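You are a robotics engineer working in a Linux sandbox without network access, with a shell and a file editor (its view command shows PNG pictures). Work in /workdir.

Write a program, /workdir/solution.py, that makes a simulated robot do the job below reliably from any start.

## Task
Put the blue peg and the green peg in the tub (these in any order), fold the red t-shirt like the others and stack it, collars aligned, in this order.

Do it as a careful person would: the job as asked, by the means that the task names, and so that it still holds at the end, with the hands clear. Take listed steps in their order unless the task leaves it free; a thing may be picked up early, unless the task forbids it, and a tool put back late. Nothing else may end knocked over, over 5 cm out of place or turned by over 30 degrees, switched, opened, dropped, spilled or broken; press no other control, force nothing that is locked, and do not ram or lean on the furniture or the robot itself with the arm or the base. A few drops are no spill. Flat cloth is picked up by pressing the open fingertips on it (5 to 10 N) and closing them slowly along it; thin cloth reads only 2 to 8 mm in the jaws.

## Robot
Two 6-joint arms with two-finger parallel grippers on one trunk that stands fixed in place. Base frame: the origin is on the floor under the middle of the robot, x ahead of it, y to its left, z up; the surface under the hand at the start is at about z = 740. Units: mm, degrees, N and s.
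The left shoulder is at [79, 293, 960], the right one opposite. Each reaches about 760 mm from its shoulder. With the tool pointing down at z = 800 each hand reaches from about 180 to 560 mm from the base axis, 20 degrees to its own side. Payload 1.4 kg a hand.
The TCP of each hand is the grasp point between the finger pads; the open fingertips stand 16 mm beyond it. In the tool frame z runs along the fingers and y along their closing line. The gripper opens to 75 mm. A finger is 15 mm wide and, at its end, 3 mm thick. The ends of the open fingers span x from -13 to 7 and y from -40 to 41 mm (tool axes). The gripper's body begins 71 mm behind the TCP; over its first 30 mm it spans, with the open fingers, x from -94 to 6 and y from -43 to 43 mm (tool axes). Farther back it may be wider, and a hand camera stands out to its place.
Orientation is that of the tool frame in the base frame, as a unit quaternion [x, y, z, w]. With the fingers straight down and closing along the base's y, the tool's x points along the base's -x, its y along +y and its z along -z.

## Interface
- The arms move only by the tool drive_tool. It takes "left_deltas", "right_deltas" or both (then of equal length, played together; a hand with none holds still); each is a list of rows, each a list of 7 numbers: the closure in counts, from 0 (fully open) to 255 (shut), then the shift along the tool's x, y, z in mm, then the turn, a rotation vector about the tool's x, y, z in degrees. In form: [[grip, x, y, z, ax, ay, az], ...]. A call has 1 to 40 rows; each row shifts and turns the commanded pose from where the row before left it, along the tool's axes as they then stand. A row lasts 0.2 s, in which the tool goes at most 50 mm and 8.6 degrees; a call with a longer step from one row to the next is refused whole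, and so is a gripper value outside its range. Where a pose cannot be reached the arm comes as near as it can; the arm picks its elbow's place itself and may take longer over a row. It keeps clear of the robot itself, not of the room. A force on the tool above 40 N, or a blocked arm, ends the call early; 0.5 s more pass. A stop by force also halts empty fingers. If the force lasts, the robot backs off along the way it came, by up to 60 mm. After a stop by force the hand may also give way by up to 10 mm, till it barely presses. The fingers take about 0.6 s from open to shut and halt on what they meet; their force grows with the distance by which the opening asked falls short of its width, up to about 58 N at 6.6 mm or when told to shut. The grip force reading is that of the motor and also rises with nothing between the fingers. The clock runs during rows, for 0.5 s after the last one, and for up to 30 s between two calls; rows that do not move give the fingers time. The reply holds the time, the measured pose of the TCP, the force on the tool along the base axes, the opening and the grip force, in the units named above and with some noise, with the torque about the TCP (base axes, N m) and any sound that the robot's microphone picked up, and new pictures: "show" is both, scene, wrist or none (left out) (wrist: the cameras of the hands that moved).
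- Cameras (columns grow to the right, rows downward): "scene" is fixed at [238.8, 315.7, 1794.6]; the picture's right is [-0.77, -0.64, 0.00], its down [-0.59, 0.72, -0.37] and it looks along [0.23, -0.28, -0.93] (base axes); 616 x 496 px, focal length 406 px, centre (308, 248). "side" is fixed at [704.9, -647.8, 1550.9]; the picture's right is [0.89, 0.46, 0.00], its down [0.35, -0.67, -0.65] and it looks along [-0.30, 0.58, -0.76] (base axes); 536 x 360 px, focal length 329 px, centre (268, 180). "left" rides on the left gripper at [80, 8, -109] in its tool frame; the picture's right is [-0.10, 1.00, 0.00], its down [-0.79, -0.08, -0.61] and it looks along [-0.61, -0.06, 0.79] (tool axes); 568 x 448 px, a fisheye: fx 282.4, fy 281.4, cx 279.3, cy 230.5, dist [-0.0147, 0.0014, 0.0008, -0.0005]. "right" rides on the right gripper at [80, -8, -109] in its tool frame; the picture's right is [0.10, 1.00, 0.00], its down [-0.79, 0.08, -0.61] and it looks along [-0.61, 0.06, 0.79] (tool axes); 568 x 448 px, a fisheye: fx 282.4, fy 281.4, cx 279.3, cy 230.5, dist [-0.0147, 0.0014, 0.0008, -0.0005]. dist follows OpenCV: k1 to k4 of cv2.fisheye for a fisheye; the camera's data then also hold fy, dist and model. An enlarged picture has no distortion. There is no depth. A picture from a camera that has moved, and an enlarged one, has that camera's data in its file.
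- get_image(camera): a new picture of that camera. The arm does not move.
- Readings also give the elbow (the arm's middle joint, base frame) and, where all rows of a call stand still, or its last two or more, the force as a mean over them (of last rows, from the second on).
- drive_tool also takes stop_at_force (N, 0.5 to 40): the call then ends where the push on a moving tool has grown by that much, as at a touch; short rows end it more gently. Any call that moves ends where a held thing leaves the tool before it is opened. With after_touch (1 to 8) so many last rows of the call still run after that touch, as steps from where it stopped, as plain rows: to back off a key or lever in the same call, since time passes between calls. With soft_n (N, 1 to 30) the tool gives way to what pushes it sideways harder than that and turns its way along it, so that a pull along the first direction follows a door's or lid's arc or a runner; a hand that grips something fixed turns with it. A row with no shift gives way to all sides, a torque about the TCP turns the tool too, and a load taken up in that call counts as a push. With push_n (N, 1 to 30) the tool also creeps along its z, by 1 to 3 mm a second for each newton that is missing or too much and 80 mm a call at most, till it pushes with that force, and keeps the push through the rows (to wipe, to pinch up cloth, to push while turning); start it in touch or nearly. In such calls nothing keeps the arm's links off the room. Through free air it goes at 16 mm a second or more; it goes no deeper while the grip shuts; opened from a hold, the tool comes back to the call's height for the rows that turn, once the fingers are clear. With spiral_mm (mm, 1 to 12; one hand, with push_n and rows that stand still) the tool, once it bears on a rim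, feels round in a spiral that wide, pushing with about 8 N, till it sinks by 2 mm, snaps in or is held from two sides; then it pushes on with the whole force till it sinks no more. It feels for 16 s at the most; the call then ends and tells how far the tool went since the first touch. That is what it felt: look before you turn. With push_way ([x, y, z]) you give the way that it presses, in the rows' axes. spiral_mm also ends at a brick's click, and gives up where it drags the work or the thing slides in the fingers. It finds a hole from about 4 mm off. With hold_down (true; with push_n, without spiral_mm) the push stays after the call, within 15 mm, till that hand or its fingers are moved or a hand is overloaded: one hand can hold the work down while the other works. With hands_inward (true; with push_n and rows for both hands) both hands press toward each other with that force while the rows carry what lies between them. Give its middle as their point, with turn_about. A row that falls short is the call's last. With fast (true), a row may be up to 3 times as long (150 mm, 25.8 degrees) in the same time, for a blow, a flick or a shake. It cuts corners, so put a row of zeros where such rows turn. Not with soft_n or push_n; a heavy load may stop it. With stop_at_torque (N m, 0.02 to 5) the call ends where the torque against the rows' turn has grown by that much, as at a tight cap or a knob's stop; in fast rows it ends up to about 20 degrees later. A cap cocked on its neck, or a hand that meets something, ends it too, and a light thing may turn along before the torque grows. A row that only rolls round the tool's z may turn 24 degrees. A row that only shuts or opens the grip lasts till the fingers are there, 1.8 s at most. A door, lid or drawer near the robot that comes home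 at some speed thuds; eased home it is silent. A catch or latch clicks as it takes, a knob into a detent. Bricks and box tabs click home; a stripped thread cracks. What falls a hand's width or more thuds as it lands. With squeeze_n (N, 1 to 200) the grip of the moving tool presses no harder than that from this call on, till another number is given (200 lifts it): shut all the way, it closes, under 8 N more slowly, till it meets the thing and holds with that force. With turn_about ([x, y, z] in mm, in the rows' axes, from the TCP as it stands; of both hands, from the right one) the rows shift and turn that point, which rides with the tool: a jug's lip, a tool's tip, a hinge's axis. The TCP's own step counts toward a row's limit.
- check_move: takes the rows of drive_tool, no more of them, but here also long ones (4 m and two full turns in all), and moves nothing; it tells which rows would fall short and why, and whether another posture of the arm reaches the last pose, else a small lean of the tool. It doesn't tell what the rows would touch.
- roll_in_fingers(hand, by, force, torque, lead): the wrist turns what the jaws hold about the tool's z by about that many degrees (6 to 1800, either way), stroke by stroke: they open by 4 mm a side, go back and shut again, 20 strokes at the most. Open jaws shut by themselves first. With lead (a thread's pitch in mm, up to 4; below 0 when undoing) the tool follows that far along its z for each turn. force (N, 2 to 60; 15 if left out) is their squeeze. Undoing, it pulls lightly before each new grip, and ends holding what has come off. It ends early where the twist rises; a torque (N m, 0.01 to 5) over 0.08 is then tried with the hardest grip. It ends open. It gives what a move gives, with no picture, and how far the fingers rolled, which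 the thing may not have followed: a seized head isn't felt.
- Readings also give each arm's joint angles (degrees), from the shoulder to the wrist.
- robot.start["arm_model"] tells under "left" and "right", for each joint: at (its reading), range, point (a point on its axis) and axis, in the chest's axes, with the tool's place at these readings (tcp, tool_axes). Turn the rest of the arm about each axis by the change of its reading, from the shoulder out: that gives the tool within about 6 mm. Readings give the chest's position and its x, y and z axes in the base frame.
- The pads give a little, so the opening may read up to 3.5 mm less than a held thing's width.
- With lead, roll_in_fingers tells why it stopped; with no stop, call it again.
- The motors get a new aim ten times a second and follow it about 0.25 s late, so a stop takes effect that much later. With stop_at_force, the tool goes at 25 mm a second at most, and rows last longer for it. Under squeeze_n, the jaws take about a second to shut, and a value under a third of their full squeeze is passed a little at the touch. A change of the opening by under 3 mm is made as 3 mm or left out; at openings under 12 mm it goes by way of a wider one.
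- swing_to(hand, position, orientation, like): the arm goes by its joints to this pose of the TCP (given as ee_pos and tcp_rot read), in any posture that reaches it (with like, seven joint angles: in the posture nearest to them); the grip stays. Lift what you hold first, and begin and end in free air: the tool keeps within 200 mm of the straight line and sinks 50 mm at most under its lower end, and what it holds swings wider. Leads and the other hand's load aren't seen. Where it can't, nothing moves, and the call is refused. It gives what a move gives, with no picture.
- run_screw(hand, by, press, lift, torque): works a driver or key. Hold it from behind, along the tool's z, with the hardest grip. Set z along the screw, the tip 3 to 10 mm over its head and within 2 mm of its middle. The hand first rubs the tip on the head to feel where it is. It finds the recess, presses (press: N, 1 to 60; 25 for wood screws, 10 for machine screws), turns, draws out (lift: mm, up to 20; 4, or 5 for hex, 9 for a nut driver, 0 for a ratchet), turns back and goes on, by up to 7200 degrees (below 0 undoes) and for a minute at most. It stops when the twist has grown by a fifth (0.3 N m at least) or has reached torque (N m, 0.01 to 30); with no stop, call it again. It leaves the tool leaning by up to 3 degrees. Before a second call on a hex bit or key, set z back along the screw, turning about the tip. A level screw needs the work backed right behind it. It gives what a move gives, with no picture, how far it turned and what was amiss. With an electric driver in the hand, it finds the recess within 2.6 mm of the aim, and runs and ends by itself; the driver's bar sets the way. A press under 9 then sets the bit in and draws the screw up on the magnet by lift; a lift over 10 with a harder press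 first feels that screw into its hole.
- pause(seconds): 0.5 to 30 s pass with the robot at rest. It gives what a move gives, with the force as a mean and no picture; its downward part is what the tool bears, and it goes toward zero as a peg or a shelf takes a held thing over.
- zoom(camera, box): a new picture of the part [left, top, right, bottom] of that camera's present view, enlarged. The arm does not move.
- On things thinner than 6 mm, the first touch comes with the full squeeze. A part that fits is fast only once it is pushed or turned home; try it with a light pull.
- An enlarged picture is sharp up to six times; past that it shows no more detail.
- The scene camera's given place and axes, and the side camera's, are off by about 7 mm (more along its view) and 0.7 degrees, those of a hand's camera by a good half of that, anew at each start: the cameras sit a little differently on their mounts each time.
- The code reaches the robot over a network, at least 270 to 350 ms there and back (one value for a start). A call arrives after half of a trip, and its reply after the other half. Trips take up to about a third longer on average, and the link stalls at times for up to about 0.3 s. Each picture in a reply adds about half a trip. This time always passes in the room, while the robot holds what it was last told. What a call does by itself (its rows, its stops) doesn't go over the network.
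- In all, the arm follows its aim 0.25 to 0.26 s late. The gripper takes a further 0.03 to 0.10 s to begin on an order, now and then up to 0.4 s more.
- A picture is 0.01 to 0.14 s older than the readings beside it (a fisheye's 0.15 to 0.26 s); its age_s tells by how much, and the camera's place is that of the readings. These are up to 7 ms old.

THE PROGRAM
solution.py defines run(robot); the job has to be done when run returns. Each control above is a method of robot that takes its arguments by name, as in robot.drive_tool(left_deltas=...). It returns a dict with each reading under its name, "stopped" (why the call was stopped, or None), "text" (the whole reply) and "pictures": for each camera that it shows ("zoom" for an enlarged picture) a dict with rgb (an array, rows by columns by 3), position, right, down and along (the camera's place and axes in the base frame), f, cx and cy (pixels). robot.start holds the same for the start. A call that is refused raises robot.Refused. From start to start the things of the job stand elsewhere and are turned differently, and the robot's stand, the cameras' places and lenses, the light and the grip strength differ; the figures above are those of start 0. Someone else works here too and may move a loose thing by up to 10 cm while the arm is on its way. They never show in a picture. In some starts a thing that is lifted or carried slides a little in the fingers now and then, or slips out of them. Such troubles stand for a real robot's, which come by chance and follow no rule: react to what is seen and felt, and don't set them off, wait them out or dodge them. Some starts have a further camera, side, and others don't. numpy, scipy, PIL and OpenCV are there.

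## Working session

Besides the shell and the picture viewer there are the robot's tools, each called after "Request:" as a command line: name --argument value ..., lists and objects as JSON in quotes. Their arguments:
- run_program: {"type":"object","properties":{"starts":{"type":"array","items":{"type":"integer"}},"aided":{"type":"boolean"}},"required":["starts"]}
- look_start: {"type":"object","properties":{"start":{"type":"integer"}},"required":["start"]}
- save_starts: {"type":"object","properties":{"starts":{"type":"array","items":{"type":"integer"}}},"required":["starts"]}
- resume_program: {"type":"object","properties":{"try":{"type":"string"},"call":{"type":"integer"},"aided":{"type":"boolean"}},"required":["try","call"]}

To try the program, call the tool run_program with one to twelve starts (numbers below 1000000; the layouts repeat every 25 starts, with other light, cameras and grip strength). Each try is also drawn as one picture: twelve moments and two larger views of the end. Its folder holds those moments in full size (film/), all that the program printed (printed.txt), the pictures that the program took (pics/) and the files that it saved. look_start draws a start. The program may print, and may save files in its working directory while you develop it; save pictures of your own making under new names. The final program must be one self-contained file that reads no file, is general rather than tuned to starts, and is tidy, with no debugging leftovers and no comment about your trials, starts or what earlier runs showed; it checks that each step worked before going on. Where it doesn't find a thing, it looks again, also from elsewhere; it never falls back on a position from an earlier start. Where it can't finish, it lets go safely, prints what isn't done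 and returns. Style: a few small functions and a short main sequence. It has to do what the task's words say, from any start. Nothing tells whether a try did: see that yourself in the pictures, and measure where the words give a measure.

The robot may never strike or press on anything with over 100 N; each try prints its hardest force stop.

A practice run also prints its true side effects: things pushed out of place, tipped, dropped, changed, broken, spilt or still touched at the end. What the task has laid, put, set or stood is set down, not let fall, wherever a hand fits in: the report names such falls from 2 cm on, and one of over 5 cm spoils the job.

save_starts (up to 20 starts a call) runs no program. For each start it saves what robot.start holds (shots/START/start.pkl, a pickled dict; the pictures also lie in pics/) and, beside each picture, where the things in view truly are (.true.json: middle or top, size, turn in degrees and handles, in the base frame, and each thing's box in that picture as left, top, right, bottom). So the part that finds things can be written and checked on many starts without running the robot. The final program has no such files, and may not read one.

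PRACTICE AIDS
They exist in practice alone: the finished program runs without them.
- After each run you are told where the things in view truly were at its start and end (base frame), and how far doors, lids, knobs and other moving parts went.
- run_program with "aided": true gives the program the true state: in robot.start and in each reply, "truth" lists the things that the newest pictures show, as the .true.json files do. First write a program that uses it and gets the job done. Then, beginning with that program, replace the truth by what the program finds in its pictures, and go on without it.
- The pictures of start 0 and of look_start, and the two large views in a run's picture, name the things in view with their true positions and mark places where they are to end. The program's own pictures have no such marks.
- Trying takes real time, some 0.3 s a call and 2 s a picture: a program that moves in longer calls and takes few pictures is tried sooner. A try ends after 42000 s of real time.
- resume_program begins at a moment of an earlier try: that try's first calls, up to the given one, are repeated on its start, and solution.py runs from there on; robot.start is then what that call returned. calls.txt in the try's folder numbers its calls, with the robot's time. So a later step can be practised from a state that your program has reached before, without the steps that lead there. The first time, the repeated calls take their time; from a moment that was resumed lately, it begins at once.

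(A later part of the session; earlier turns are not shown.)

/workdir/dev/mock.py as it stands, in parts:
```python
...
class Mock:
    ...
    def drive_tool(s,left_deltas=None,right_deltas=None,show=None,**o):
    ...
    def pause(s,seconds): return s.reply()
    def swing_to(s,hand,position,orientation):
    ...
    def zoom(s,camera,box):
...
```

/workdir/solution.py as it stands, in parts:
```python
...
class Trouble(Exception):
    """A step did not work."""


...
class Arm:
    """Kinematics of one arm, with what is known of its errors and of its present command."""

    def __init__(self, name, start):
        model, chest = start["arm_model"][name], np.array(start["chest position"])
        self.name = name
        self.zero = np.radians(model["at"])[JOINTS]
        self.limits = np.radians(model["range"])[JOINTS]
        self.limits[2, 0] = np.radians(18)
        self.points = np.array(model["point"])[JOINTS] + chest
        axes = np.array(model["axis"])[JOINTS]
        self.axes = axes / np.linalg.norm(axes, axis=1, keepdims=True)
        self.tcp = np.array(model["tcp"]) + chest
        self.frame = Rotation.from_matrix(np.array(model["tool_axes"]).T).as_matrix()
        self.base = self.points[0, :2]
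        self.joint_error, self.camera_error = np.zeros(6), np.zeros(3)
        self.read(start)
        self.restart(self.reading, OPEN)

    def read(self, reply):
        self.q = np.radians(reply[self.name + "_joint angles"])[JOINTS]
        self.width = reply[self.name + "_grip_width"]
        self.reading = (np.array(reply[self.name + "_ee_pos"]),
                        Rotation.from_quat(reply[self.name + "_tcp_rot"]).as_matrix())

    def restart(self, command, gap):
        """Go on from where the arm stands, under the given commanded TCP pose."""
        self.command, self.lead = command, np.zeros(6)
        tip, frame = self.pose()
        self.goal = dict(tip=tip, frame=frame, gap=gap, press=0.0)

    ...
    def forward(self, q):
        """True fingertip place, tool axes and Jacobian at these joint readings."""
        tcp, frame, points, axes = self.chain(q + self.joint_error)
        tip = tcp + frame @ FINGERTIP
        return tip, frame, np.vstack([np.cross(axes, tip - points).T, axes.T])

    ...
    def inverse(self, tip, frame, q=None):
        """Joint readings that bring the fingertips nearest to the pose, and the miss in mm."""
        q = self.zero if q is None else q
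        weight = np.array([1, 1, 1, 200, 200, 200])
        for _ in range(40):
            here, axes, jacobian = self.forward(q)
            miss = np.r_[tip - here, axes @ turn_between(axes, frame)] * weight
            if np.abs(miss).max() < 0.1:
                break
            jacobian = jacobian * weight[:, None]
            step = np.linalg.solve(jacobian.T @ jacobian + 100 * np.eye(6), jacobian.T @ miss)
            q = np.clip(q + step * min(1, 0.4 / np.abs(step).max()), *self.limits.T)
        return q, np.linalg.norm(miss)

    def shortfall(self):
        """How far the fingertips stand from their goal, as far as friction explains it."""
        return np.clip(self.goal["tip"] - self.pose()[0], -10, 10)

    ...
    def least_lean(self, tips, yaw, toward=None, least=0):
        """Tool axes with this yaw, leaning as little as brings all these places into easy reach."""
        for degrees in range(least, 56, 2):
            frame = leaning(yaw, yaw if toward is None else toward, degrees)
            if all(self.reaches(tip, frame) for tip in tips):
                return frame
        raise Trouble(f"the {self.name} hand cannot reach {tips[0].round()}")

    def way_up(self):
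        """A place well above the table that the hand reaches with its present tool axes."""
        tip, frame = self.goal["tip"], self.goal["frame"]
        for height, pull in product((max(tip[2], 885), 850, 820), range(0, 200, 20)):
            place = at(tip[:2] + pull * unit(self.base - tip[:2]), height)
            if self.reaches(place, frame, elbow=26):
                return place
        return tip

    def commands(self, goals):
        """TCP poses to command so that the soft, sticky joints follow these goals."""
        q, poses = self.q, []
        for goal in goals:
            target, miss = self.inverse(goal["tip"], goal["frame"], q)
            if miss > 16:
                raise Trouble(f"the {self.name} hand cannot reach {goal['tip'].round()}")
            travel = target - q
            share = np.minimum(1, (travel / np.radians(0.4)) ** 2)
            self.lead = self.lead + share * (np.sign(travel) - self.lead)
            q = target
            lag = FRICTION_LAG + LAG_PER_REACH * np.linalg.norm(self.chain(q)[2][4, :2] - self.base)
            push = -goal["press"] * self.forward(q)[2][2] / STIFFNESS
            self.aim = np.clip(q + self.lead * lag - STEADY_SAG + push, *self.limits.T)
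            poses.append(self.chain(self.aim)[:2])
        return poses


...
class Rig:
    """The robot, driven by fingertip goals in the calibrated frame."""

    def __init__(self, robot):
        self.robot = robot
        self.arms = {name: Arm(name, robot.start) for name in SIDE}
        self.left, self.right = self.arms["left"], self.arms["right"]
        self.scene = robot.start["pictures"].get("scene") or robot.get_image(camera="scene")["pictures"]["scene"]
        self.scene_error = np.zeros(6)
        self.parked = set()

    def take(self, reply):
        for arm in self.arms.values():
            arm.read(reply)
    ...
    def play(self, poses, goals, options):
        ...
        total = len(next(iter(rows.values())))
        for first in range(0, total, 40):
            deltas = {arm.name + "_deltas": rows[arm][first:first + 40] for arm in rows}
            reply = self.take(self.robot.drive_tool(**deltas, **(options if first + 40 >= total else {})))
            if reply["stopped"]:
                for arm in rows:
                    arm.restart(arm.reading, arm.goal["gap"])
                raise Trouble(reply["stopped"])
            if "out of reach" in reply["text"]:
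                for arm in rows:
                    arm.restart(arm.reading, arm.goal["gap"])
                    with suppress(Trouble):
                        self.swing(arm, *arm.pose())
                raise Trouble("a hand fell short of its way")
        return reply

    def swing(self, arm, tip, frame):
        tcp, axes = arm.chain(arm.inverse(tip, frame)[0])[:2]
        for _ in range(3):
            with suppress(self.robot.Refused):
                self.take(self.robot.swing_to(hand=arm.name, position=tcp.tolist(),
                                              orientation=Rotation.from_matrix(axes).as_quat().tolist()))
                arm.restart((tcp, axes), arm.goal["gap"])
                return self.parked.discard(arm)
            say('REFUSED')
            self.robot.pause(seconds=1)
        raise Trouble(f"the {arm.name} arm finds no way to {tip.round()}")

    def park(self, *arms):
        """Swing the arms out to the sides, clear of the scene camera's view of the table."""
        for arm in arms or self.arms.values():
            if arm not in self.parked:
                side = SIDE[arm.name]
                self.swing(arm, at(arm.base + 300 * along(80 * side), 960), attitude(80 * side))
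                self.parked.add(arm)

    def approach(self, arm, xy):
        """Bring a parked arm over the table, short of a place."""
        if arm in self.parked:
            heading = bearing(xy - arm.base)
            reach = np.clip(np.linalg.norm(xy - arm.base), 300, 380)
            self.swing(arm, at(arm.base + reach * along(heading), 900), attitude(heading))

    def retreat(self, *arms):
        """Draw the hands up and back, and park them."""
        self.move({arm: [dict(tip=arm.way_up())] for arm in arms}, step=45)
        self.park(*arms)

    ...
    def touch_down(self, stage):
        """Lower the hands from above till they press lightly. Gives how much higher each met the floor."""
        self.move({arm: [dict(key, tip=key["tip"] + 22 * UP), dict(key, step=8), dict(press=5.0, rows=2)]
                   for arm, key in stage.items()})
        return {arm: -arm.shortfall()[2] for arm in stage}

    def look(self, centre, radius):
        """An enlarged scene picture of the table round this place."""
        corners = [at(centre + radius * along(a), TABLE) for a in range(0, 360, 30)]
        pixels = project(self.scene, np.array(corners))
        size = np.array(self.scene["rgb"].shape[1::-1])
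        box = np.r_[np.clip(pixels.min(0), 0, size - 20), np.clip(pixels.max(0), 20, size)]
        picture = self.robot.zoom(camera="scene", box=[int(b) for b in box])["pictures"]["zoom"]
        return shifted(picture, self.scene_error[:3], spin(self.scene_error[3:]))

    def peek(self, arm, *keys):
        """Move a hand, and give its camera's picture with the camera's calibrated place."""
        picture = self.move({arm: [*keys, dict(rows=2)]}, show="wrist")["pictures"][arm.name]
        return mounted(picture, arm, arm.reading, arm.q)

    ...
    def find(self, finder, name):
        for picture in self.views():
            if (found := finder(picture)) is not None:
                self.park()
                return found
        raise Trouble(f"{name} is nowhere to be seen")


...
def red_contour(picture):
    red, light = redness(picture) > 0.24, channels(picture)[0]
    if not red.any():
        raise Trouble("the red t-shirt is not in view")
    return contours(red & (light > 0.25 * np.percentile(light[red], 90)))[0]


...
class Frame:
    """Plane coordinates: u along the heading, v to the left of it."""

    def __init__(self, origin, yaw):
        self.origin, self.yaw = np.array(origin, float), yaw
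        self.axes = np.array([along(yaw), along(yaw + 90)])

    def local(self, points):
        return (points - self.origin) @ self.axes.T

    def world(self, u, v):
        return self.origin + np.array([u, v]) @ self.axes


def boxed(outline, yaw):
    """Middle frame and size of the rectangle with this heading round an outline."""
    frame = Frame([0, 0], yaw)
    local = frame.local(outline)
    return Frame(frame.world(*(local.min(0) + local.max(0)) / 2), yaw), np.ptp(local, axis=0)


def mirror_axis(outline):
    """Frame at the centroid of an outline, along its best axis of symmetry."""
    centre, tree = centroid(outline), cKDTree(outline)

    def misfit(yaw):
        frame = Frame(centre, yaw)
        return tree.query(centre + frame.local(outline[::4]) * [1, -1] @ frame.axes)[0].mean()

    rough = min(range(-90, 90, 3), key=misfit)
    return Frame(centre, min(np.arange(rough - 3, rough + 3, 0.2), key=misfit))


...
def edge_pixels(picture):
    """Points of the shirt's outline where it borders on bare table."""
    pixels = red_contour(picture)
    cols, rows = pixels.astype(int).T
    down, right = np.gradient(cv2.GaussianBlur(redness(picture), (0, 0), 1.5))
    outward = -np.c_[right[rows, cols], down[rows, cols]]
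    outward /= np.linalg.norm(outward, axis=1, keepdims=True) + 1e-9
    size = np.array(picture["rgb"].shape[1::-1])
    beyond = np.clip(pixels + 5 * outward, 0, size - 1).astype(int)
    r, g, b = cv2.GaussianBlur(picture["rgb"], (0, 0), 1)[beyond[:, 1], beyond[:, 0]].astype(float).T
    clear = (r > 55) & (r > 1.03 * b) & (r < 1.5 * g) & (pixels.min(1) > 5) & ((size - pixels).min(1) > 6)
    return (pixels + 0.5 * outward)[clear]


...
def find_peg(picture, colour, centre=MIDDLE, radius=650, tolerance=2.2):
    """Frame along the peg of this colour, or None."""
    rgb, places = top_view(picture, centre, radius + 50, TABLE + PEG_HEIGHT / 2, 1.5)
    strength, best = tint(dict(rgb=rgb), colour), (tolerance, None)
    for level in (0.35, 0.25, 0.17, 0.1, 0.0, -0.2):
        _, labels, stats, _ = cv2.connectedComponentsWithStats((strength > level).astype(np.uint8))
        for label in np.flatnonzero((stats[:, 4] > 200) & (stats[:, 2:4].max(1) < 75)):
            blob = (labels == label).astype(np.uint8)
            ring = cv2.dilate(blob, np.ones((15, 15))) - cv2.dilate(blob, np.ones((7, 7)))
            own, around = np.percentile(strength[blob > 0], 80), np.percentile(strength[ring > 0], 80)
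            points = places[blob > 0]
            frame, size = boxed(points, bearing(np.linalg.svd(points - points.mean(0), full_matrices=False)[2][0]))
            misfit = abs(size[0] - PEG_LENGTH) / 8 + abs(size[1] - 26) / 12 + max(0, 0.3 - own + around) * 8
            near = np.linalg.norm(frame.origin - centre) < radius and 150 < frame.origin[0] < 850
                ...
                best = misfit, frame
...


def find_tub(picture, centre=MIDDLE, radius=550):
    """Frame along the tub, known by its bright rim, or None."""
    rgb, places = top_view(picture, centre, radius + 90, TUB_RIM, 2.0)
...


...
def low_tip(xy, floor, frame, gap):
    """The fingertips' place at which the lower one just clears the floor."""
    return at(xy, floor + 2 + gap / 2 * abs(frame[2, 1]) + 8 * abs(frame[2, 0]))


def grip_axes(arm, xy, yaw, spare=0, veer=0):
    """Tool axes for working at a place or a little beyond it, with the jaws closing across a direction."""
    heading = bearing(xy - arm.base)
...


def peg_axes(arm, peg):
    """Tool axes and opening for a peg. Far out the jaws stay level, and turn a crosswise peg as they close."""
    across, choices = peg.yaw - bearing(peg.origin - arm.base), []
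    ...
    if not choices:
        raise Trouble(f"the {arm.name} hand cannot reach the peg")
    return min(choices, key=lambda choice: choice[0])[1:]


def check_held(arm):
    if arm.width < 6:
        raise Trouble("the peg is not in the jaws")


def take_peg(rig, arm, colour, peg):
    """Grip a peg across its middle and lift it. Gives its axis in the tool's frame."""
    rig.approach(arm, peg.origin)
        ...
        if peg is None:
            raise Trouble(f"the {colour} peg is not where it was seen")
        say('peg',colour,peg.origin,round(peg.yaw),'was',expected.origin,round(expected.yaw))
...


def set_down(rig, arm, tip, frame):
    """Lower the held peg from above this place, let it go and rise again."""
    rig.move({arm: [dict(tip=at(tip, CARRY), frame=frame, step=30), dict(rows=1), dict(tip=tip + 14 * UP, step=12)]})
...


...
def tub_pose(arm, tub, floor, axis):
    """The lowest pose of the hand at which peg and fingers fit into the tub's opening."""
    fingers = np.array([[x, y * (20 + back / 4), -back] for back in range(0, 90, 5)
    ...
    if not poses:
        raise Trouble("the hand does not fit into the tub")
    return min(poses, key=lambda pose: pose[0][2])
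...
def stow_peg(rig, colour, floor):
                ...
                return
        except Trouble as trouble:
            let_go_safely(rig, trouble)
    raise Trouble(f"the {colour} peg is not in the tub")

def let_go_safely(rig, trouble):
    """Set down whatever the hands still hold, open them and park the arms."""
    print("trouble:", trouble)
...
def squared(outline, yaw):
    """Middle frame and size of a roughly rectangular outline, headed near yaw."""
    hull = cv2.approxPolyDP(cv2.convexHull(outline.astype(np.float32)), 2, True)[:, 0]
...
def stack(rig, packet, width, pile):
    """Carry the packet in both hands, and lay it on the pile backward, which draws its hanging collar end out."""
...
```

```bash
mkdir -p /workdir/fin && cd /workdir/fin && cp /workdir/solution.py /workdir/dev/build027.py && cat > a_core.py <<'EOF'
"""Put the blue and the green peg in the tub, then fold the red t-shirt and stack it on the pile.

Places are fingertip places in the base frame (mm), angles are degrees, and forces are newtons.
"""
from contextlib import suppress
from itertools import product

import cv2
import numpy as np
from scipy.ndimage import map_coordinates
from scipy.optimize import least_squares
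from scipy.spatial import cKDTree
from scipy.spatial.transform import Rotation

TABLE = 740.0
CLOTH = TABLE + 4.0
MIDDLE = np.array([440.0, 0.0])
UP = np.array([0.0, 0.0, 1.0])
SIDE = {"left": 1, "right": -1}
OPEN, SHUT = 75.0, 0.0


class Trouble(Exception):
    """A step did not work."""


# ---------------------------------------------------------------- geometry

def spin(vector):
    return Rotation.from_rotvec(vector).as_matrix()


def unit(vector):
    return vector / np.linalg.norm(vector)


def turn_between(a, b):
    return Rotation.from_matrix(a.T @ b).as_rotvec()


def degrees_between(a, b):
    return np.degrees(np.linalg.norm(turn_between(a, b)))


def along(degrees):
    return np.array([np.cos(np.radians(degrees)), np.sin(np.radians(degrees))])


def bearing(vector):
    return np.degrees(np.arctan2(vector[1], vector[0]))


def wrap(degrees, period=360):
    return (degrees + period / 2) % period - period / 2


def at(xy, z):
    return np.array([xy[0], xy[1], z], float)


def attitude(yaw, pitch=0.0, roll=0.0):
    """Tool axes with the fingers down, leaning by pitch toward yaw and by roll to the left of it."""
    lean = Rotation.from_euler("ZXY", [yaw, roll, -pitch], degrees=True)
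    return lean.as_matrix() @ np.diag([-1.0, 1.0, -1.0])


def leaning(yaw, toward, degrees):
    """Tool axes with the fingers down at this yaw, then leant over to point toward a bearing."""
    return spin(at(along(toward - 90), 0) * np.radians(degrees)) @ attitude(yaw)


class Frame:
    """Plane coordinates: u along the heading, v to the left of it."""

    def __init__(self, origin, yaw):
        self.origin, self.yaw = np.array(origin, float), yaw
        self.axes = np.array([along(yaw), along(yaw + 90)])

    def local(self, points):
        return (points - self.origin) @ self.axes.T

    def world(self, u, v):
        return self.origin + np.array([u, v]) @ self.axes

    def moved(self, u, v):
        return Frame(self.world(u, v), self.yaw)

    def toward(self, other, share):
        return Frame(self.origin + (other.origin - self.origin) * share, self.yaw + (other.yaw - self.yaw) * share)

    def headed_near(self, yaw):
        return Frame(self.origin, yaw + wrap(self.yaw - yaw, 180))

    def agrees_with(self, other):
        return np.linalg.norm(self.origin - other.origin) < 15 and abs(wrap(self.yaw - other.yaw, 180)) < 15


def area(outline):
    return cv2.contourArea(outline.astype(np.float32)) if len(outline) else 0.0


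def centroid(outline):
    moments = cv2.moments(outline.astype(np.float32))
    return np.array([moments["m10"], moments["m01"]]) / moments["m00"]


def boxed(outline, yaw):
    """Middle frame and size of the rectangle with this heading round an outline."""
    frame = Frame([0, 0], yaw)
    local = frame.local(outline)
    return frame.moved(*(local.min(0) + local.max(0)) / 2), np.ptp(local, axis=0)


def squared(outline, yaw):
    """Middle frame and size of a roughly rectangular outline, headed near yaw."""
    hull = cv2.approxPolyDP(cv2.convexHull(outline.astype(np.float32)), 2, True)[:, 0]
    edges = (np.roll(hull, 1, 0) - hull) @ [1, 1j]
    turn = np.degrees(np.angle(np.sum(np.abs(edges) ** 2 * np.exp(4j * np.angle(edges))))) / 4
    return boxed(outline, yaw + wrap(turn - yaw, 90))


def mirror_axis(outline):
    """Frame at the centroid of an outline, along its best axis of symmetry."""
    centre, tree = centroid(outline), cKDTree(outline)

    def misfit(yaw):
        frame = Frame(centre, yaw)
        return tree.query(centre + frame.local(outline[::4]) * [1, -1] @ frame.axes)[0].mean()

    rough = min(range(-90, 90, 3), key=misfit)
    return Frame(centre, min(np.arange(rough - 3, rough + 3, 0.2), key=misfit))


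def follow(frame, marks, outline):
    """Move a frame so that the marks (in its coordinates) lie on the outline again."""
    tree = cKDTree(outline)

    def misses(x):
        moved = Frame(frame.origin + x[:2], frame.yaw + x[2] / 4)
        return np.r_[tree.query(moved.origin + marks @ moved.axes, k=2)[0].mean(1), 0.05 * x]

    x = np.zeros(3)
    for scale in (10.0, 2.0):
        x = least_squares(misses, x + 1e-3, loss="cauchy", f_scale=scale, x_scale=5).x
    return Frame(frame.origin + x[:2], frame.yaw + x[2] / 4)


# ---------------------------------------------------------------- arms

JOINTS = [0, 1, 3, 4, 5, 6]
FRICTION_LAG = np.radians([0.2, 0.3, 0.95, 1.4, 0.85, 1.0])
LAG_PER_REACH = np.radians([0.0, 2.6, 0.0, 0.0, 0.0, 0.0]) / 1000  # rad / mm
STEADY_SAG = np.radians([0.0, 0.25, 0.1, 0.0, 0.0, 0.0])
STIFFNESS = np.array([80.0, 80.0, 80.0, 10.0, 10.0, 10.0]) * 1000  # N mm / rad
FINGERTIP = np.array([0.0, 0.0, 16.0])


class Arm:
    """Kinematics of one arm, with what is known of its errors and of its present command."""

    def __init__(self, name, start):
        model, chest = start["arm_model"][name], np.array(start["chest position"])
        self.name, self.side = name, SIDE[name]
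        self.zero = np.radians(model["at"])[JOINTS]
        self.limits = np.radians(model["range"])[JOINTS]
        self.limits[2, 0] = np.radians(18)
        self.points = np.array(model["point"])[JOINTS] + chest
        self.axes = np.array([unit(axis) for axis in np.array(model["axis"])[JOINTS]])
        self.tcp = np.array(model["tcp"]) + chest
        self.frame = Rotation.from_matrix(np.array(model["tool_axes"]).T).as_matrix()
        self.base = self.points[0, :2]
        self.joint_error, self.camera_error = np.zeros(6), np.zeros(3)
        self.read(start)
        self.restart(self.reading, OPEN)

    def read(self, reply):
        self.q = np.radians(reply[self.name + "_joint angles"])[JOINTS]
        self.width = reply[self.name + "_grip_width"]
        self.reading = (np.array(reply[self.name + "_ee_pos"]),
                        Rotation.from_quat(reply[self.name + "_tcp_rot"]).as_matrix())

    def restart(self, command, gap):
        """Go on from where the arm stands, under the given commanded TCP pose."""
        self.command, self.lead = command, np.zeros(6)
        tip, frame = self.pose()
        self.goal = dict(tip=tip, frame=frame, gap=gap, press=0.0)

    def chain(self, q):
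        """TCP, tool axes, joint places and joint axes at these joint angles."""
        turns = spin(self.axes * (q - self.zero)[:, None])
        frame, shift, points, axes = np.eye(3), np.zeros(3), [], []
        for point, axis, turn in zip(self.points, self.axes, turns):
            points.append(frame @ point + shift)
            axes.append(frame @ axis)
            shift = shift + frame @ (point - turn @ point)
            frame = frame @ turn
        return frame @ self.tcp + shift, frame @ self.frame, np.array(points), np.array(axes)

    def forward(self, q):
        """True fingertip place, tool axes and Jacobian at these joint readings."""
        tcp, frame, points, axes = self.chain(q + self.joint_error)
        tip = tcp + frame @ FINGERTIP
        return tip, frame, np.vstack([np.cross(axes, tip - points).T, axes.T])

    def inverse(self, tip, frame, q=None):
        """Joint readings that bring the fingertips nearest to the pose, and the miss in mm."""
        q = self.zero if q is None else q
        weight = np.array([1, 1, 1, 200, 200, 200])
        for _ in range(40):
            here, axes, jacobian = self.forward(q)
            miss = np.r_[tip - here, axes @ turn_between(axes, frame)] * weight
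            if np.abs(miss).max() < 0.1:
                break
            jacobian = jacobian * weight[:, None]
            step = np.linalg.solve(jacobian.T @ jacobian + 100 * np.eye(6), jacobian.T @ miss)
            q = np.clip(q + step * min(1, 0.4 / np.abs(step).max()), *self.limits.T)
        return q, np.linalg.norm(miss)

    def pose(self):
        return self.forward(self.q)[:2]

    def reading_at(self, tip, frame):
        return self.chain(self.inverse(tip, frame)[0])[:2]

    def shortfall(self):
        """How far the fingertips stand from their goal, as far as friction explains it."""
        return np.clip(self.goal["tip"] - self.pose()[0], -10, 10)

    def reaches(self, tip, frame, elbow=32):
        q, miss = self.inverse(tip, frame)
        room = np.minimum(q - self.limits[:, 0], self.limits[:, 1] - q)
        return miss < 1 and q[2] > np.radians(elbow) and room.min() > np.radians(3)

    def least_lean(self, tips, yaw, toward=None, least=0):
        """Tool axes with this yaw, leaning as little as brings all these places into easy reach."""
        for degrees in range(least, 56, 2):
            frame = leaning(yaw, yaw if toward is None else toward, degrees)
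            if all(self.reaches(tip, frame) for tip in tips):
                return frame
        raise Trouble(f"the {self.name} hand cannot reach {tips[0].round()}")

    def way_up(self):
        """A place well above the table that the hand reaches with its present tool axes."""
        tip, frame = self.goal["tip"], self.goal["frame"]
        for height, pull in product((max(tip[2], 885), 850, 820), range(0, 200, 20)):
            place = at(tip[:2] + pull * unit(self.base - tip[:2]), height)
            if self.reaches(place, frame, elbow=26):
                return place
        return tip

    def commands(self, goals):
        """TCP poses to command so that the soft, sticky joints follow these goals."""
        q, poses = self.q, []
        for goal in goals:
            target, miss = self.inverse(goal["tip"], goal["frame"], q)
            if miss > 16:
                raise Trouble(f"the {self.name} hand cannot reach {goal['tip'].round()}")
            travel, q = target - q, target
            self.lead = self.lead + np.minimum(1, (travel / np.radians(0.4)) ** 2) * (np.sign(travel) - self.lead)
            lag = FRICTION_LAG + LAG_PER_REACH * np.linalg.norm(self.chain(q)[2][4, :2] - self.base)
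            push = -goal["press"] * self.forward(q)[2][2] / STIFFNESS
            poses.append(self.chain(np.clip(q + self.lead * lag - STEADY_SAG + push, *self.limits.T))[:2])
        return poses

    def rows_to(self, pose, gap, count):
        """So many rows of drive_tool that lead the command to a TCP pose."""
        (place, frame), self.command = self.command, pose
        shift, turn = (pose[0] - place) / count, turn_between(frame, pose[1]) / count
        grip = int(round(255 * (1 - gap / OPEN)))
        return [[grip, *(shift @ frame @ spin(turn * k)).tolist(), *np.degrees(turn).tolist()] for k in range(count)]


def blend(a, b, share):
    goal = {key: a[key] + (b[key] - a[key]) * share for key in ("tip", "gap", "press")}
    return dict(goal, frame=a["frame"] @ spin(turn_between(a["frame"], b["frame"]) * share))


def raised(stage, height):
    return {arm: dict(key, tip=key["tip"] + height * UP) for arm, key in stage.items()}


class Rig:
    """The robot, driven by fingertip goals in the calibrated frame.

    A key changes some of a hand's goal (tip, frame, gap, press), in so many rows or at so long a step.
    A stage holds one key for every arm that takes part.
    """

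    def __init__(self, robot):
        self.robot = robot
        self.left, self.right = self.arms = [Arm(name, robot.start) for name in SIDE]
        self.scene, self.scene_error = robot.start["pictures"]["scene"], np.zeros(6)
        self.parked = set()

    def take(self, reply):
        for arm in self.arms:
            arm.read(reply)
        return reply

    def move(self, arm, *keys, **options):
        return self.together(*[{arm: key} for key in keys], **options)

    def together(self, *stages, step=35.0, **options):
        """Lead the arms through these stages, in step."""
        goals = {arm: [arm.goal] for arm in stages[0]}
        for stage in stages:
            legs = {arm: (goals[arm][-1], {**goals[arm][-1], **key}) for arm, key in stage.items()}
            count = int(np.ceil(max(max(end.get("rows", 1), degrees_between(start["frame"], end["frame"]) / 6.5,
                                        np.linalg.norm(end["tip"] - start["tip"]) / end.get("step", step))
                                    for start, end in legs.values())))
            for arm, (start, end) in legs.items():
                goals[arm] += [blend(start, end, (i + 1) / count) for i in range(count)]
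        rows = {arm: [] for arm in goals}
        for i, poses in enumerate(zip(*[arm.commands(goals[arm][1:]) for arm in goals]), 1):
            count = int(np.ceil(max(max(np.linalg.norm(place - arm.command[0]) / 49,
                                        degrees_between(arm.command[1], frame) / 8.5, 1)
                                    for arm, (place, frame) in zip(goals, poses))))
            for arm, pose in zip(goals, poses):
                arm.goal = goals[arm][i]
                rows[arm] += arm.rows_to(pose, arm.goal["gap"], count)
        return self.play(rows, options)

    def play(self, rows, options):
        """Drive the rows, and make sure that they were played to their end."""
        self.parked -= set(rows)
        total = max(map(len, rows.values()))
        for first in range(0, total, 40):
            deltas = {arm.name + "_deltas": rows[arm][first:first + 40] for arm in rows}
            reply = self.take(self.robot.drive_tool(**deltas, **(options if first + 40 >= total else {})))
            if reply["stopped"] or "out of reach" in reply["text"]:
                for arm in rows:
                    arm.restart(arm.reading, arm.goal["gap"])
                    if not reply["stopped"]:
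                        with suppress(Trouble):
                            self.swing(arm, *arm.pose())
                raise Trouble(reply["stopped"] or "a hand fell short of its way")
        return reply

    def swing(self, arm, tip, frame):
        tcp, axes = arm.reading_at(tip, frame)
        for _ in range(3):
            with suppress(self.robot.Refused):
                self.take(self.robot.swing_to(hand=arm.name, position=tcp.tolist(),
                                              orientation=Rotation.from_matrix(axes).as_quat().tolist()))
                arm.restart((tcp, axes), arm.goal["gap"])
                self.parked.discard(arm)
                return
            self.robot.pause(seconds=1)
        raise Trouble(f"the {arm.name} arm finds no way to {tip.round()}")

    def park(self, *arms):
        """Swing the arms out to the sides, clear of the scene camera's view of the table."""
        for arm in arms or self.arms:
            if arm not in self.parked:
                self.swing(arm, at(arm.base + 300 * along(80 * arm.side), 960), attitude(80 * arm.side))
                self.parked.add(arm)

    def approach(self, arm, xy):
        """Bring a parked arm over the table, short of a place."""
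        if arm in self.parked:
            heading = bearing(xy - arm.base)
            reach = np.clip(np.linalg.norm(xy - arm.base), 300, 380)
            self.swing(arm, at(arm.base + reach * along(heading), 900), attitude(heading))

    def retreat(self, *arms):
        """Draw the hands up and back, and park them."""
        self.together({arm: dict(tip=arm.way_up()) for arm in arms}, step=45)
        self.park(*arms)

    def touch_down(self, stage):
        """Lower the hands from above till they press lightly. Gives how much higher each met the floor."""
        self.together(raised(stage, 22), {arm: dict(key, step=8) for arm, key in stage.items()},
                      dict.fromkeys(stage, dict(press=5.0, rows=2)))
        return {arm: -arm.shortfall()[2] for arm in stage}

    def look(self, centre, radius):
        """An enlarged scene picture of the table round this place."""
        pixels = project(self.scene, np.array([at(centre + radius * along(a), TABLE) for a in range(0, 360, 30)]))
        size = np.array(self.scene["rgb"].shape[1::-1])
        box = np.r_[np.clip(pixels.min(0), 0, size - 20), np.clip(pixels.max(0), 20, size)]
        picture = self.robot.zoom(camera="scene", box=[int(b) for b in box])["pictures"]["zoom"]
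        return shifted(picture, self.scene_error[:3], spin(self.scene_error[3:]))

    def peek(self, arm, *keys):
        """Move a hand, and give its camera's picture with the camera's calibrated place."""
        picture = self.move(arm, *keys, dict(rows=2), show="wrist")["pictures"][arm.name]
        return mounted(picture, arm, arm.reading, arm.q)

    def views(self, centre, radius):
        """Pictures of the table: from above first, then more widely, then from the hands."""
        self.park()
        yield self.look(centre, radius)
        yield self.look(MIDDLE, 700)
        for arm in self.arms:
            for heading in np.array([30, -10, -50]) * arm.side:
                self.swing(arm, at(arm.base + 330 * along(heading), 960), attitude(heading, 15))
                yield self.peek(arm)
            self.park(arm)

    def find(self, finder, name, centre=MIDDLE, radius=600):
        for picture in self.views(centre, radius):
            if (found := finder(picture)) is not None:
                self.park()
                return found
        raise Trouble(f"{name} is nowhere to be seen")


def let_go_safely(rig, trouble):
    """Set down whatever the hands still hold, open them and park the arms."""
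    print("trouble:", trouble)
    anyway = suppress(Trouble, rig.robot.Refused)
    busy = [arm for arm in rig.arms if arm not in rig.parked]
    if holding := [arm for arm in busy if arm.goal["gap"] == SHUT and arm.width > 1.2]:
        with anyway:
            rig.together({arm: dict(tip=at(arm.goal["tip"], TABLE + 10), press=0.0) for arm in holding},
                         step=10, stop_at_force=14)
    for arm in busy:
        with anyway:
            rig.move(arm, dict(gap=34.0, press=0.0, rows=3), dict(rows=2), squeeze_n=200)
        for height in range(int(arm.goal["tip"][2]) + 20, int(TABLE) + 100, 20):
            with anyway:
                rig.move(arm, dict(tip=at(arm.goal["tip"], height)))
        with anyway:
            rig.move(arm, dict(tip=arm.way_up()))
        with anyway:
            rig.park(arm)


# ---------------------------------------------------------------- pictures

def shifted(picture, shift, turn):
    axes = {key: turn @ np.array(picture[key]) for key in ("right", "down", "along")}
    return {**picture, **axes, "position": picture["position"] + shift}


def mounted(picture, arm, reading, q):
    """A hand camera's picture with the camera's place corrected for the arm's errors."""
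    tip, frame, _ = arm.forward(q)
    turn = frame @ reading[1].T
    place = tip + frame @ (arm.camera_error - FINGERTIP) + turn @ (picture["position"] - reading[0])
    return shifted(picture, place - picture["position"], turn)


def project(picture, points):
    offset = points - picture["position"]
    x, y, z = (offset @ picture[key] for key in ("right", "down", "along"))
    if picture.get("model") == "fisheye":
        radius = np.hypot(x, y) + 1e-9
        angle = np.arctan2(radius, z)
        z = radius / (angle * np.polyval([*picture["dist"][::-1], 1], angle ** 2))
    return np.stack([picture["cx"] + picture["f"] * x / z,
                     picture["cy"] + picture.get("fy", picture["f"]) * y / z], -1)


def rays(picture, pixels):
    x = (pixels[:, 0] - picture["cx"]) / picture["f"]
    y = (pixels[:, 1] - picture["cy"]) / picture.get("fy", picture["f"])
    z = np.ones_like(x)
    if picture.get("model") == "fisheye":
        angle = radius = np.hypot(x, y) + 1e-9
        for _ in range(4):
            angle = radius / np.polyval([*picture["dist"][::-1], 1], angle ** 2)
        z = radius / np.tan(angle)
    directions = np.c_[x, y, z] @ np.array([picture["right"], picture["down"], picture["along"]])
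    return directions / np.linalg.norm(directions, axis=1, keepdims=True)


def on_plane(picture, pixels, height):
    directions = rays(picture, pixels)
    drop = np.minimum(directions[:, 2:], -1e-3)
    return (picture["position"] + directions * (height - picture["position"][2]) / drop)[:, :2]


def top_view(picture, centre, radius, height, pitch):
    """Colours and places on a level square round a place, rows along x and columns along y."""
    steps = np.arange(-radius, radius + pitch / 2, pitch)
    x, y = np.meshgrid(centre[0] + steps, centre[1] + steps, indexing="ij")
    pixels = project(picture, np.dstack([x, y, np.full_like(x, height)])).astype(np.float32)
    return cv2.remap(np.ascontiguousarray(picture["rgb"]), pixels, None, cv2.INTER_LINEAR), np.dstack([x, y])


def channels(rgb):
    return cv2.split(cv2.GaussianBlur(rgb.astype(np.float32), (0, 0), 0.8) + 4)


def redness(rgb):
    r, g, b = channels(rgb)
    return (r - np.maximum(g, 0.8 * b)) / (r + g) - np.maximum(0, (g - b) / (r + g))


def yellowness(rgb):
    r, g, b = channels(rgb)
    return (np.minimum(r, 1.3 * g) - b) / (r + b)


def tint(rgb, colour):
    """How blue or green each pixel is."""
    r, g, b = channels(rgb)
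    own, other = (b, g) if colour == "blue" else (g, b)
    return (own - np.maximum(r, other)) / own


def largest_contour(mask):
    found = cv2.findContours(mask.astype(np.uint8), cv2.RETR_EXTERNAL, cv2.CHAIN_APPROX_NONE)[0]
    return max(found, key=cv2.contourArea)[:, 0] if found else np.zeros((0, 2), int)


def red_contour(picture):
    red, light = redness(picture["rgb"]) > 0.24, channels(picture["rgb"])[0]
    return largest_contour(red & (light > 0.25 * np.percentile(light[red], 90)) if red.any() else red)


def red_outline(picture, height):
    """The red t-shirt's outline at this height, or None."""
    outline = on_plane(picture, red_contour(picture), height)
    return outline if area(outline) > 10000 else None


def find_red(rig, centre, radius, height):
    return rig.find(lambda picture: red_outline(picture, height), "the red t-shirt", centre, radius)


def edge_pixels(picture):
    """Points of the shirt's outline where it borders on bare table."""
    pixels = red_contour(picture)
    cols, rows = pixels.T
    down, right = np.gradient(cv2.GaussianBlur(redness(picture["rgb"]), (0, 0), 1.5))
    outward = -np.c_[right[rows, cols], down[rows, cols]]
    outward /= np.linalg.norm(outward, axis=1, keepdims=True) + 1e-9
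    size = np.array(picture["rgb"].shape[1::-1])
    beyond = np.clip(pixels + 5 * outward, 0, size - 1).astype(int)
    r, g, b = cv2.GaussianBlur(picture["rgb"], (0, 0), 1)[beyond[:, 1], beyond[:, 0]].astype(float).T
    clear = (r > 55) & (r > 1.03 * b) & (r < 1.5 * g) & (pixels.min(1) > 5) & ((size - pixels).min(1) > 6)
    return (pixels + 0.5 * outward)[clear]


def shirt_frame(outline):
    """Frame of a flat shirt: the origin at its collar, u toward its hem."""
    frame = mirror_axis(outline)
    u, v = frame.local(outline).T
    if u[np.abs(v).argmax()] > 0:
        frame, u = Frame(frame.origin, wrap(frame.yaw + 180)), -u
    return frame.moved(u.min(), 0)


# ---------------------------------------------------------------- calibration

SCENE_SPREAD = np.r_[5, 5, 8, np.radians([0.5, 0.5, 0.5])]
ARM_SPREAD = np.r_[np.radians([0.5, 0.3, 0.4, 2, 2, 2]), 3.5, 3.5, 3.5]
VIEWPOINTS = ((200, 230, 850, 0), (350, 130, 810, 0), (230, 30, 810, -20),  # u, v over the shirt, z, yaw
              (130, -140, 810, -55), (70, 70, 830, -80), (120, 170, 880, -40))


def edge_views(rig, arm, shirt):
    """What one hand sees of the shirt's edge from several poses."""
    rig.swing(arm, at(arm.base + [320, 0], 920), attitude(0))
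    for u, v, z, yaw in VIEWPOINTS:
        tip = at(shirt.world(u, v * arm.side), z)
        with suppress(Trouble):
            frame = arm.least_lean([tip], yaw * arm.side, least=6)
            picture = rig.move(arm, dict(tip=tip, frame=frame), dict(rows=2), show="wrist")["pictures"][arm.name]
            pixels = edge_pixels(picture)[::5]
            steepness = -rays(picture, pixels)[:, 2]
            pixels, steepness = pixels[steepness > 0.2], steepness[steepness > 0.2]
            blur = (picture["position"][2] - TABLE) / steepness ** 2 / picture["f"]
            yield arm, arm.reading, arm.q, picture, pixels, 1 / (1 + blur)
    rig.park(arm)


def fit_errors(rig, overview, views, margin=150):
    """Fit camera and joint errors so that all pictures agree on the shirt's outline. Gives the misfit."""
    mask = np.zeros(np.add(overview["rgb"].shape[:2], 2 * margin), np.uint8)
    cv2.fillPoly(mask, [red_contour(overview).astype(np.int32) + margin], 1)
    distance = cv2.distanceTransform(1 - mask, cv2.DIST_L2, 5) - cv2.distanceTransform(mask, cv2.DIST_L2, 5)
    distance = cv2.GaussianBlur(distance - 0.5 * np.sign(distance), (0, 0), 1)
    distance *= (overview["position"][2] - TABLE) / overview["f"]

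    def residuals(x, scale):
        rig.scene_error = x[:6] * SCENE_SPREAD
        for arm, errors in zip(rig.arms, x[6:].reshape(2, 9) * ARM_SPREAD):
            arm.joint_error, arm.camera_error = errors[:6], errors[6:]
        scene, misses = shifted(overview, rig.scene_error[:3], spin(rig.scene_error[3:])), []
        for arm, reading, q, picture, pixels, weights in views:
            points = on_plane(mounted(picture, arm, reading, q), pixels, CLOTH)
            seen = project(scene, np.c_[points, np.full(len(points), CLOTH)]) + margin
            misses.append(weights * map_coordinates(distance, seen.T[::-1], order=1, mode="nearest"))
        misses = np.concatenate(misses)
        return np.r_[np.sign(misses) * scale * np.sqrt(np.log1p((misses / scale) ** 2)) / 3, x]

    x = np.zeros(24)
    for scale in (6.0, 1.5):
        x = least_squares(residuals, x, args=(scale,), max_nfev=12).x
    return 3 * np.median(np.abs(residuals(x, 1e3)[:-len(x)]))


def calibrate(rig):
    """Learn where the cameras and fingertips truly are, with the flat shirt as the pattern."""
    for _ in range(3):
        rig.scene_error = np.zeros(6)
        outline = find_red(rig, MIDDLE, 400, CLOTH)
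        overview, shirt = rig.look(centroid(outline), 380), shirt_frame(outline)
        if fit_errors(rig, overview, [view for arm in rig.arms for view in edge_views(rig, arm, shirt)]) < 2.5:
            return
    raise Trouble("the cameras do not agree on where the red t-shirt lies")
EOF
cat > b_pegs.py <<'EOF'


# ---------------------------------------------------------------- pegs

PEG_LENGTH, PEG_HEIGHT, PEG_GAP, PEG_SQUEEZE = 82.0, 15.0, 50.0, 15
TUB_SIZE, TUB_RIM, TUB_FLOOR = np.array([130.0, 100.0]), TABLE + 50, TABLE + 4
CARRY = TUB_RIM + 30
BETWEEN_ARMS = np.array([400.0, 0.0])


def cloth_near(picture, measure, level, place):
    return np.mean(measure(top_view(picture, place, 40, TABLE + 10, 2.0)[0]) > level) > 0.1


def find_peg(picture, colour, centre=MIDDLE, radius=650, tolerance=2.2):
    """Frame along the peg of this colour, or None."""
    rgb, places = top_view(picture, centre, radius + 50, TABLE + PEG_HEIGHT / 2, 1.5)
    strength, best = tint(rgb, colour), (tolerance, None)
    for level in (0.35, 0.25, 0.17, 0.1, 0.0, -0.2):
        _, labels, stats, _ = cv2.connectedComponentsWithStats((strength > level).astype(np.uint8))
        for label in np.flatnonzero((stats[:, 4] > 200) & (stats[:, 2:4].max(1) < 75)):
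            blob = (labels == label).astype(np.uint8)
            ring = cv2.dilate(blob, np.ones((15, 15))) - cv2.dilate(blob, np.ones((7, 7)))
            own, around = np.percentile(strength[blob > 0], 80), np.percentile(strength[ring > 0], 80)
            points = places[blob > 0]
            frame, size = boxed(points, bearing(np.linalg.svd(points - points.mean(0), full_matrices=False)[2][0]))
            misfit = abs(size[0] - PEG_LENGTH) / 8 + abs(size[1] - 26) / 12 + max(0, 0.3 - own + around) * 8
            near = np.linalg.norm(frame.origin - centre) < radius and 150 < frame.origin[0] < 850
            if misfit < best[0] and own > 0.08 and near and not cloth_near(picture, yellowness, 0.28, frame.origin):
                best = misfit, frame
    return best[1]


def find_tub(picture, centre=MIDDLE, radius=550):
    """Frame along the tub, known by its bright rim, or None."""
    rgb, places = top_view(picture, centre, radius + 90, TUB_RIM, 2.0)
    light = np.log(cv2.GaussianBlur(rgb.astype(np.float32), (0, 0), 0.7).min(2) + 10)
    seen = cv2.erode((rgb.max(2) > 12).astype(np.uint8), np.ones((7, 7)))
    slopes = np.dstack(np.gradient(light)) * seen[..., None]
    slopes = (slopes / (np.linalg.norm(slopes, axis=2, keepdims=True) + 0.03)).astype(np.float32)
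    grid, best = np.dstack(np.mgrid[-90:91:2, -90:91:2]), (0.38, None)
    for yaw in range(-180, 0, 3):
        corner = np.abs(Frame([0, 0], yaw).local(grid)) - TUB_SIZE / 2 + 20
        outside = np.linalg.norm(np.maximum(corner, 0), axis=2) + np.minimum(corner.max(2), 0) - 20
        rim = np.exp(-((outside + 1.5) / 3) ** 2) + 0.7 / (1 + np.exp(np.clip(outside, -30, 30)))
        pattern = np.dstack(np.gradient(rim)).astype(np.float32)
        match = cv2.matchTemplate(slopes, pattern, cv2.TM_CCORR) / np.linalg.norm(pattern, axis=2).sum()
        row, column = np.unravel_index(match.argmax(), match.shape)
        if match[row, column] > best[0]:
            best = match[row, column], Frame(places[row + 45, column + 45], yaw)
    return best[1]


def lies_in(tub, picture, colour):
    rgb, places = top_view(picture, tub.origin, 80, TUB_FLOOR + PEG_HEIGHT, 1.0)
    inside = (np.abs(tub.local(places)) < TUB_SIZE / 2).all(2) & (rgb.max(2) > 40)
    return np.count_nonzero((tint(rgb, colour) > 0.15) & inside) > 200


def low_tip(xy, floor, frame, gap):
    """The fingertips' place at which the lower one just clears the floor."""
    return at(xy, floor + 2 + gap / 2 * abs(frame[2, 1]) + 8 * abs(frame[2, 0]))


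def grip_axes(arm, xy, yaw, spare=0, veer=0):
    """Tool axes for working at a place or a little beyond it, with the jaws closing across a direction."""
    heading = bearing(xy - arm.base)
    return arm.least_lean([at(xy, TABLE), at(xy + spare * along(heading), CARRY + 10)], yaw, heading + veer)


def peg_axes(arm, peg):
    """Tool axes and opening for a peg. Far out the jaws stay level, and turn a crosswise peg as they close."""
    across, choices = peg.yaw - bearing(peg.origin - arm.base), []
    for turn, veer in product(across * np.array([0, 0.2, 0.4]), repeat=2):
        with suppress(Trouble):
            frame = grip_axes(arm, peg.origin, peg.yaw - turn, veer=veer)
            choices.append((abs(frame[2, 1]) + frame[2, 2] / 2 + abs(turn) / 250, frame, PEG_GAP + abs(turn) / 2))
    if not choices:
        raise Trouble(f"the {arm.name} hand cannot reach the peg")
    return min(choices, key=lambda choice: choice[0])[1:]


def check_peg_held(arm):
    if arm.width < 6:
        raise Trouble("the peg is not in the jaws")


def take_peg(rig, arm, colour, peg):
    """Grip a peg across its middle and lift it. Gives its axis in the tool's frame."""
    rig.approach(arm, peg.origin)
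    for _ in range(4):
        expected = peg.headed_near(bearing(peg.origin - arm.base))
        frame, gap = peg_axes(arm, expected)
        above = at(peg.origin, TABLE + 300 * (1 + frame[2, 2])) - 85 * frame[:, 2]
        picture = rig.peek(arm, dict(tip=above, frame=frame, gap=gap))
        peg = find_peg(picture, colour, peg.origin, 130, 3.2)
        if peg is None:
            raise Trouble(f"the {colour} peg is not where it was seen")
        if peg.agrees_with(expected):
            break
    frame, gap = peg_axes(arm, peg.headed_near(expected.yaw))
    floor = TABLE + rig.touch_down({arm: dict(tip=low_tip(peg.origin, TABLE, frame, gap), frame=frame, gap=gap)})[arm]
    floor += 8 if cloth_near(picture, redness, 0.24, peg.origin) else 0
    place = peg.origin + arm.shortfall()[:2] / 2
    rig.move(arm, dict(tip=low_tip(place, floor, frame, gap), press=0.0, rows=2),
             dict(tip=low_tip(place, floor, frame, 22), gap=SHUT, rows=4), dict(rows=3), squeeze_n=PEG_SQUEEZE)
    rig.move(arm, dict(tip=at(peg.origin, CARRY), step=20))
    check_peg_held(arm)
    return frame.T @ unit(np.cross(frame[:, 1], UP))


def set_down(rig, arm, tip, frame):
    """Lower the held peg from above this place, let it go and rise again."""
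    rig.move(arm, dict(tip=at(tip, CARRY), frame=frame, step=30), dict(rows=1), dict(tip=tip + 14 * UP, step=12))
    check_peg_held(arm)
    rig.move(arm, dict(tip=tip + arm.shortfall(), step=6), dict(rows=1), dict(gap=34.0, rows=2), dict(rows=2))
    rig.move(arm, dict(tip=at(tip, CARRY), step=15), squeeze_n=200)


def pass_across(rig, arm, colour, peg):
    """Lay a peg where the other hand can take it."""
    take_peg(rig, arm, colour, peg)
    turn = bearing(BETWEEN_ARMS - arm.base) - bearing(peg.origin - arm.base)
    frame = spin(UP * np.radians(turn)) @ arm.goal["frame"]
    set_down(rig, arm, low_tip(BETWEEN_ARMS, CLOTH + 4, frame, 34), frame)
    rig.retreat(arm)


def tub_pose(arm, tub, floor, axis):
    """The lowest pose of the hand at which peg and fingers fit into the tub's opening."""
    fingers = [[x, y * (20 + back / 4), -back] for back in range(0, 90, 5)
               for x, y in product((7, -13 - 0.93 * back), (-1, 1))]
    peg = [axis * end * PEG_LENGTH / 2 + [0, side, 0] for end, side in product((-1, 1), (-12, 12))]
    poses = []
    for turn, spare in product((0, -12, 12, -25, 25), (0, 12, 25)):
        with suppress(Trouble):
            frame = grip_axes(arm, tub.origin, tub.yaw + turn, spare)
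            points = np.array(peg + fingers) @ frame.T
            for height in np.arange(floor + 5 - points[:, 2].min(), TUB_RIM, 2):
                box, size = boxed(points[height + points[:, 2] < TUB_RIM + 4, :2], tub.yaw)
                if (size < TUB_SIZE - 24).all():
                    if arm.reaches(at(tub.origin - box.origin, CARRY + 20), frame, elbow=28):
                        poses.append((at(tub.origin - box.origin, height), frame))
                    break
    if not poses:
        raise Trouble("the hand does not fit into the tub")
    return min(poses, key=lambda pose: pose[0][2])


def put_in_tub(rig, arm, colour, peg, tub, floor):
    """Lay a peg in the tub. Tells whether it is then seen there."""
    axis = take_peg(rig, arm, colour, peg)
    for _ in range(4):
        heading = bearing(tub.origin - arm.base)
        expected = tub.headed_near(heading)
        tip, frame = tub_pose(arm, expected, floor, axis)
        picture = rig.peek(arm, dict(tip=at(arm.base + 400 * along(heading), CARRY + 30), frame=attitude(heading),
                                     step=30), dict(tip=at(tip, CARRY + 20), frame=frame, step=30))
        check_peg_held(arm)
        tub = find_tub(picture, tub.origin, 130) or find_tub(rig.look(tub.origin, 250), tub.origin, 150) or tub
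        if tub.agrees_with(expected):
            break
    set_down(rig, arm, *tub_pose(arm, tub.headed_near(expected.yaw), floor, axis))
    picture = rig.peek(arm, dict(tip=arm.way_up()))
    rig.park(arm)
    return lies_in(tub, picture, colour)


def stow_peg(rig, colour, floor):
    """Get a peg into the tub, on top of what lies there up to this height."""
    for _ in range(7):
        try:
            peg = rig.find(lambda picture: find_peg(picture, colour), f"the {colour} peg")
            tub = rig.find(find_tub, "the tub")
            if (np.abs(tub.local(peg.origin)) < TUB_SIZE / 2 + 5).all():
                return
            near, far = sorted(rig.arms, key=lambda arm: np.linalg.norm(tub.origin - arm.base))
            if peg.origin[1] * far.side > 0 and np.linalg.norm(peg.origin - near.base) > 520:
                pass_across(rig, far, colour, peg)
            elif put_in_tub(rig, near, colour, peg, tub, floor):
                return
        except Trouble as trouble:
            let_go_safely(rig, trouble)
    raise Trouble(f"the {colour} peg is not in the tub")
EOF
grep -h "TUB \[" /workdir/runs/027_*/log.txt | awk '{print $0}' | cut -c9-50 | sort | awk 'NR%2==0' | head -20; grep -h fit /workdir/runs/02[5-7]_*/log.txt | awk '{print $NF}' | sort -n | tail -3
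```

```text
TUB [ 526. -448.] -78 was [ 538. -444.] -7
TUB [ 534. -228.] -99 was [ 532. -228.] 81
TUB [ 556. -446.] -111 was [ 552. -440.] 6
TUB [ 564. -364.] -57 was [ 562. -364.] -5
TUB [ 574. -248.] -78 was [ 566. -252.] -8
TUB [ 578. -380.] -117 was [ 576. -382.] 6
TUB [ 588. -396.] -84 was [ 592. -398.] -8
TUB [ 606. -300.] -99 was [ 606. -302.] 81
TUB [ 626. -414.] -60 was [ 616. -414.] -6
TUB [ 636. -324.] -63 was [ 632. -322.] -6
TUB [ 646. -340.] -72 was [ 644. -344.] -7
TUB [ 698. -400.] -102 was [ 708. -400.] 7
0.9036704225627314
0.9198129812251445
0.9429627459908669
```

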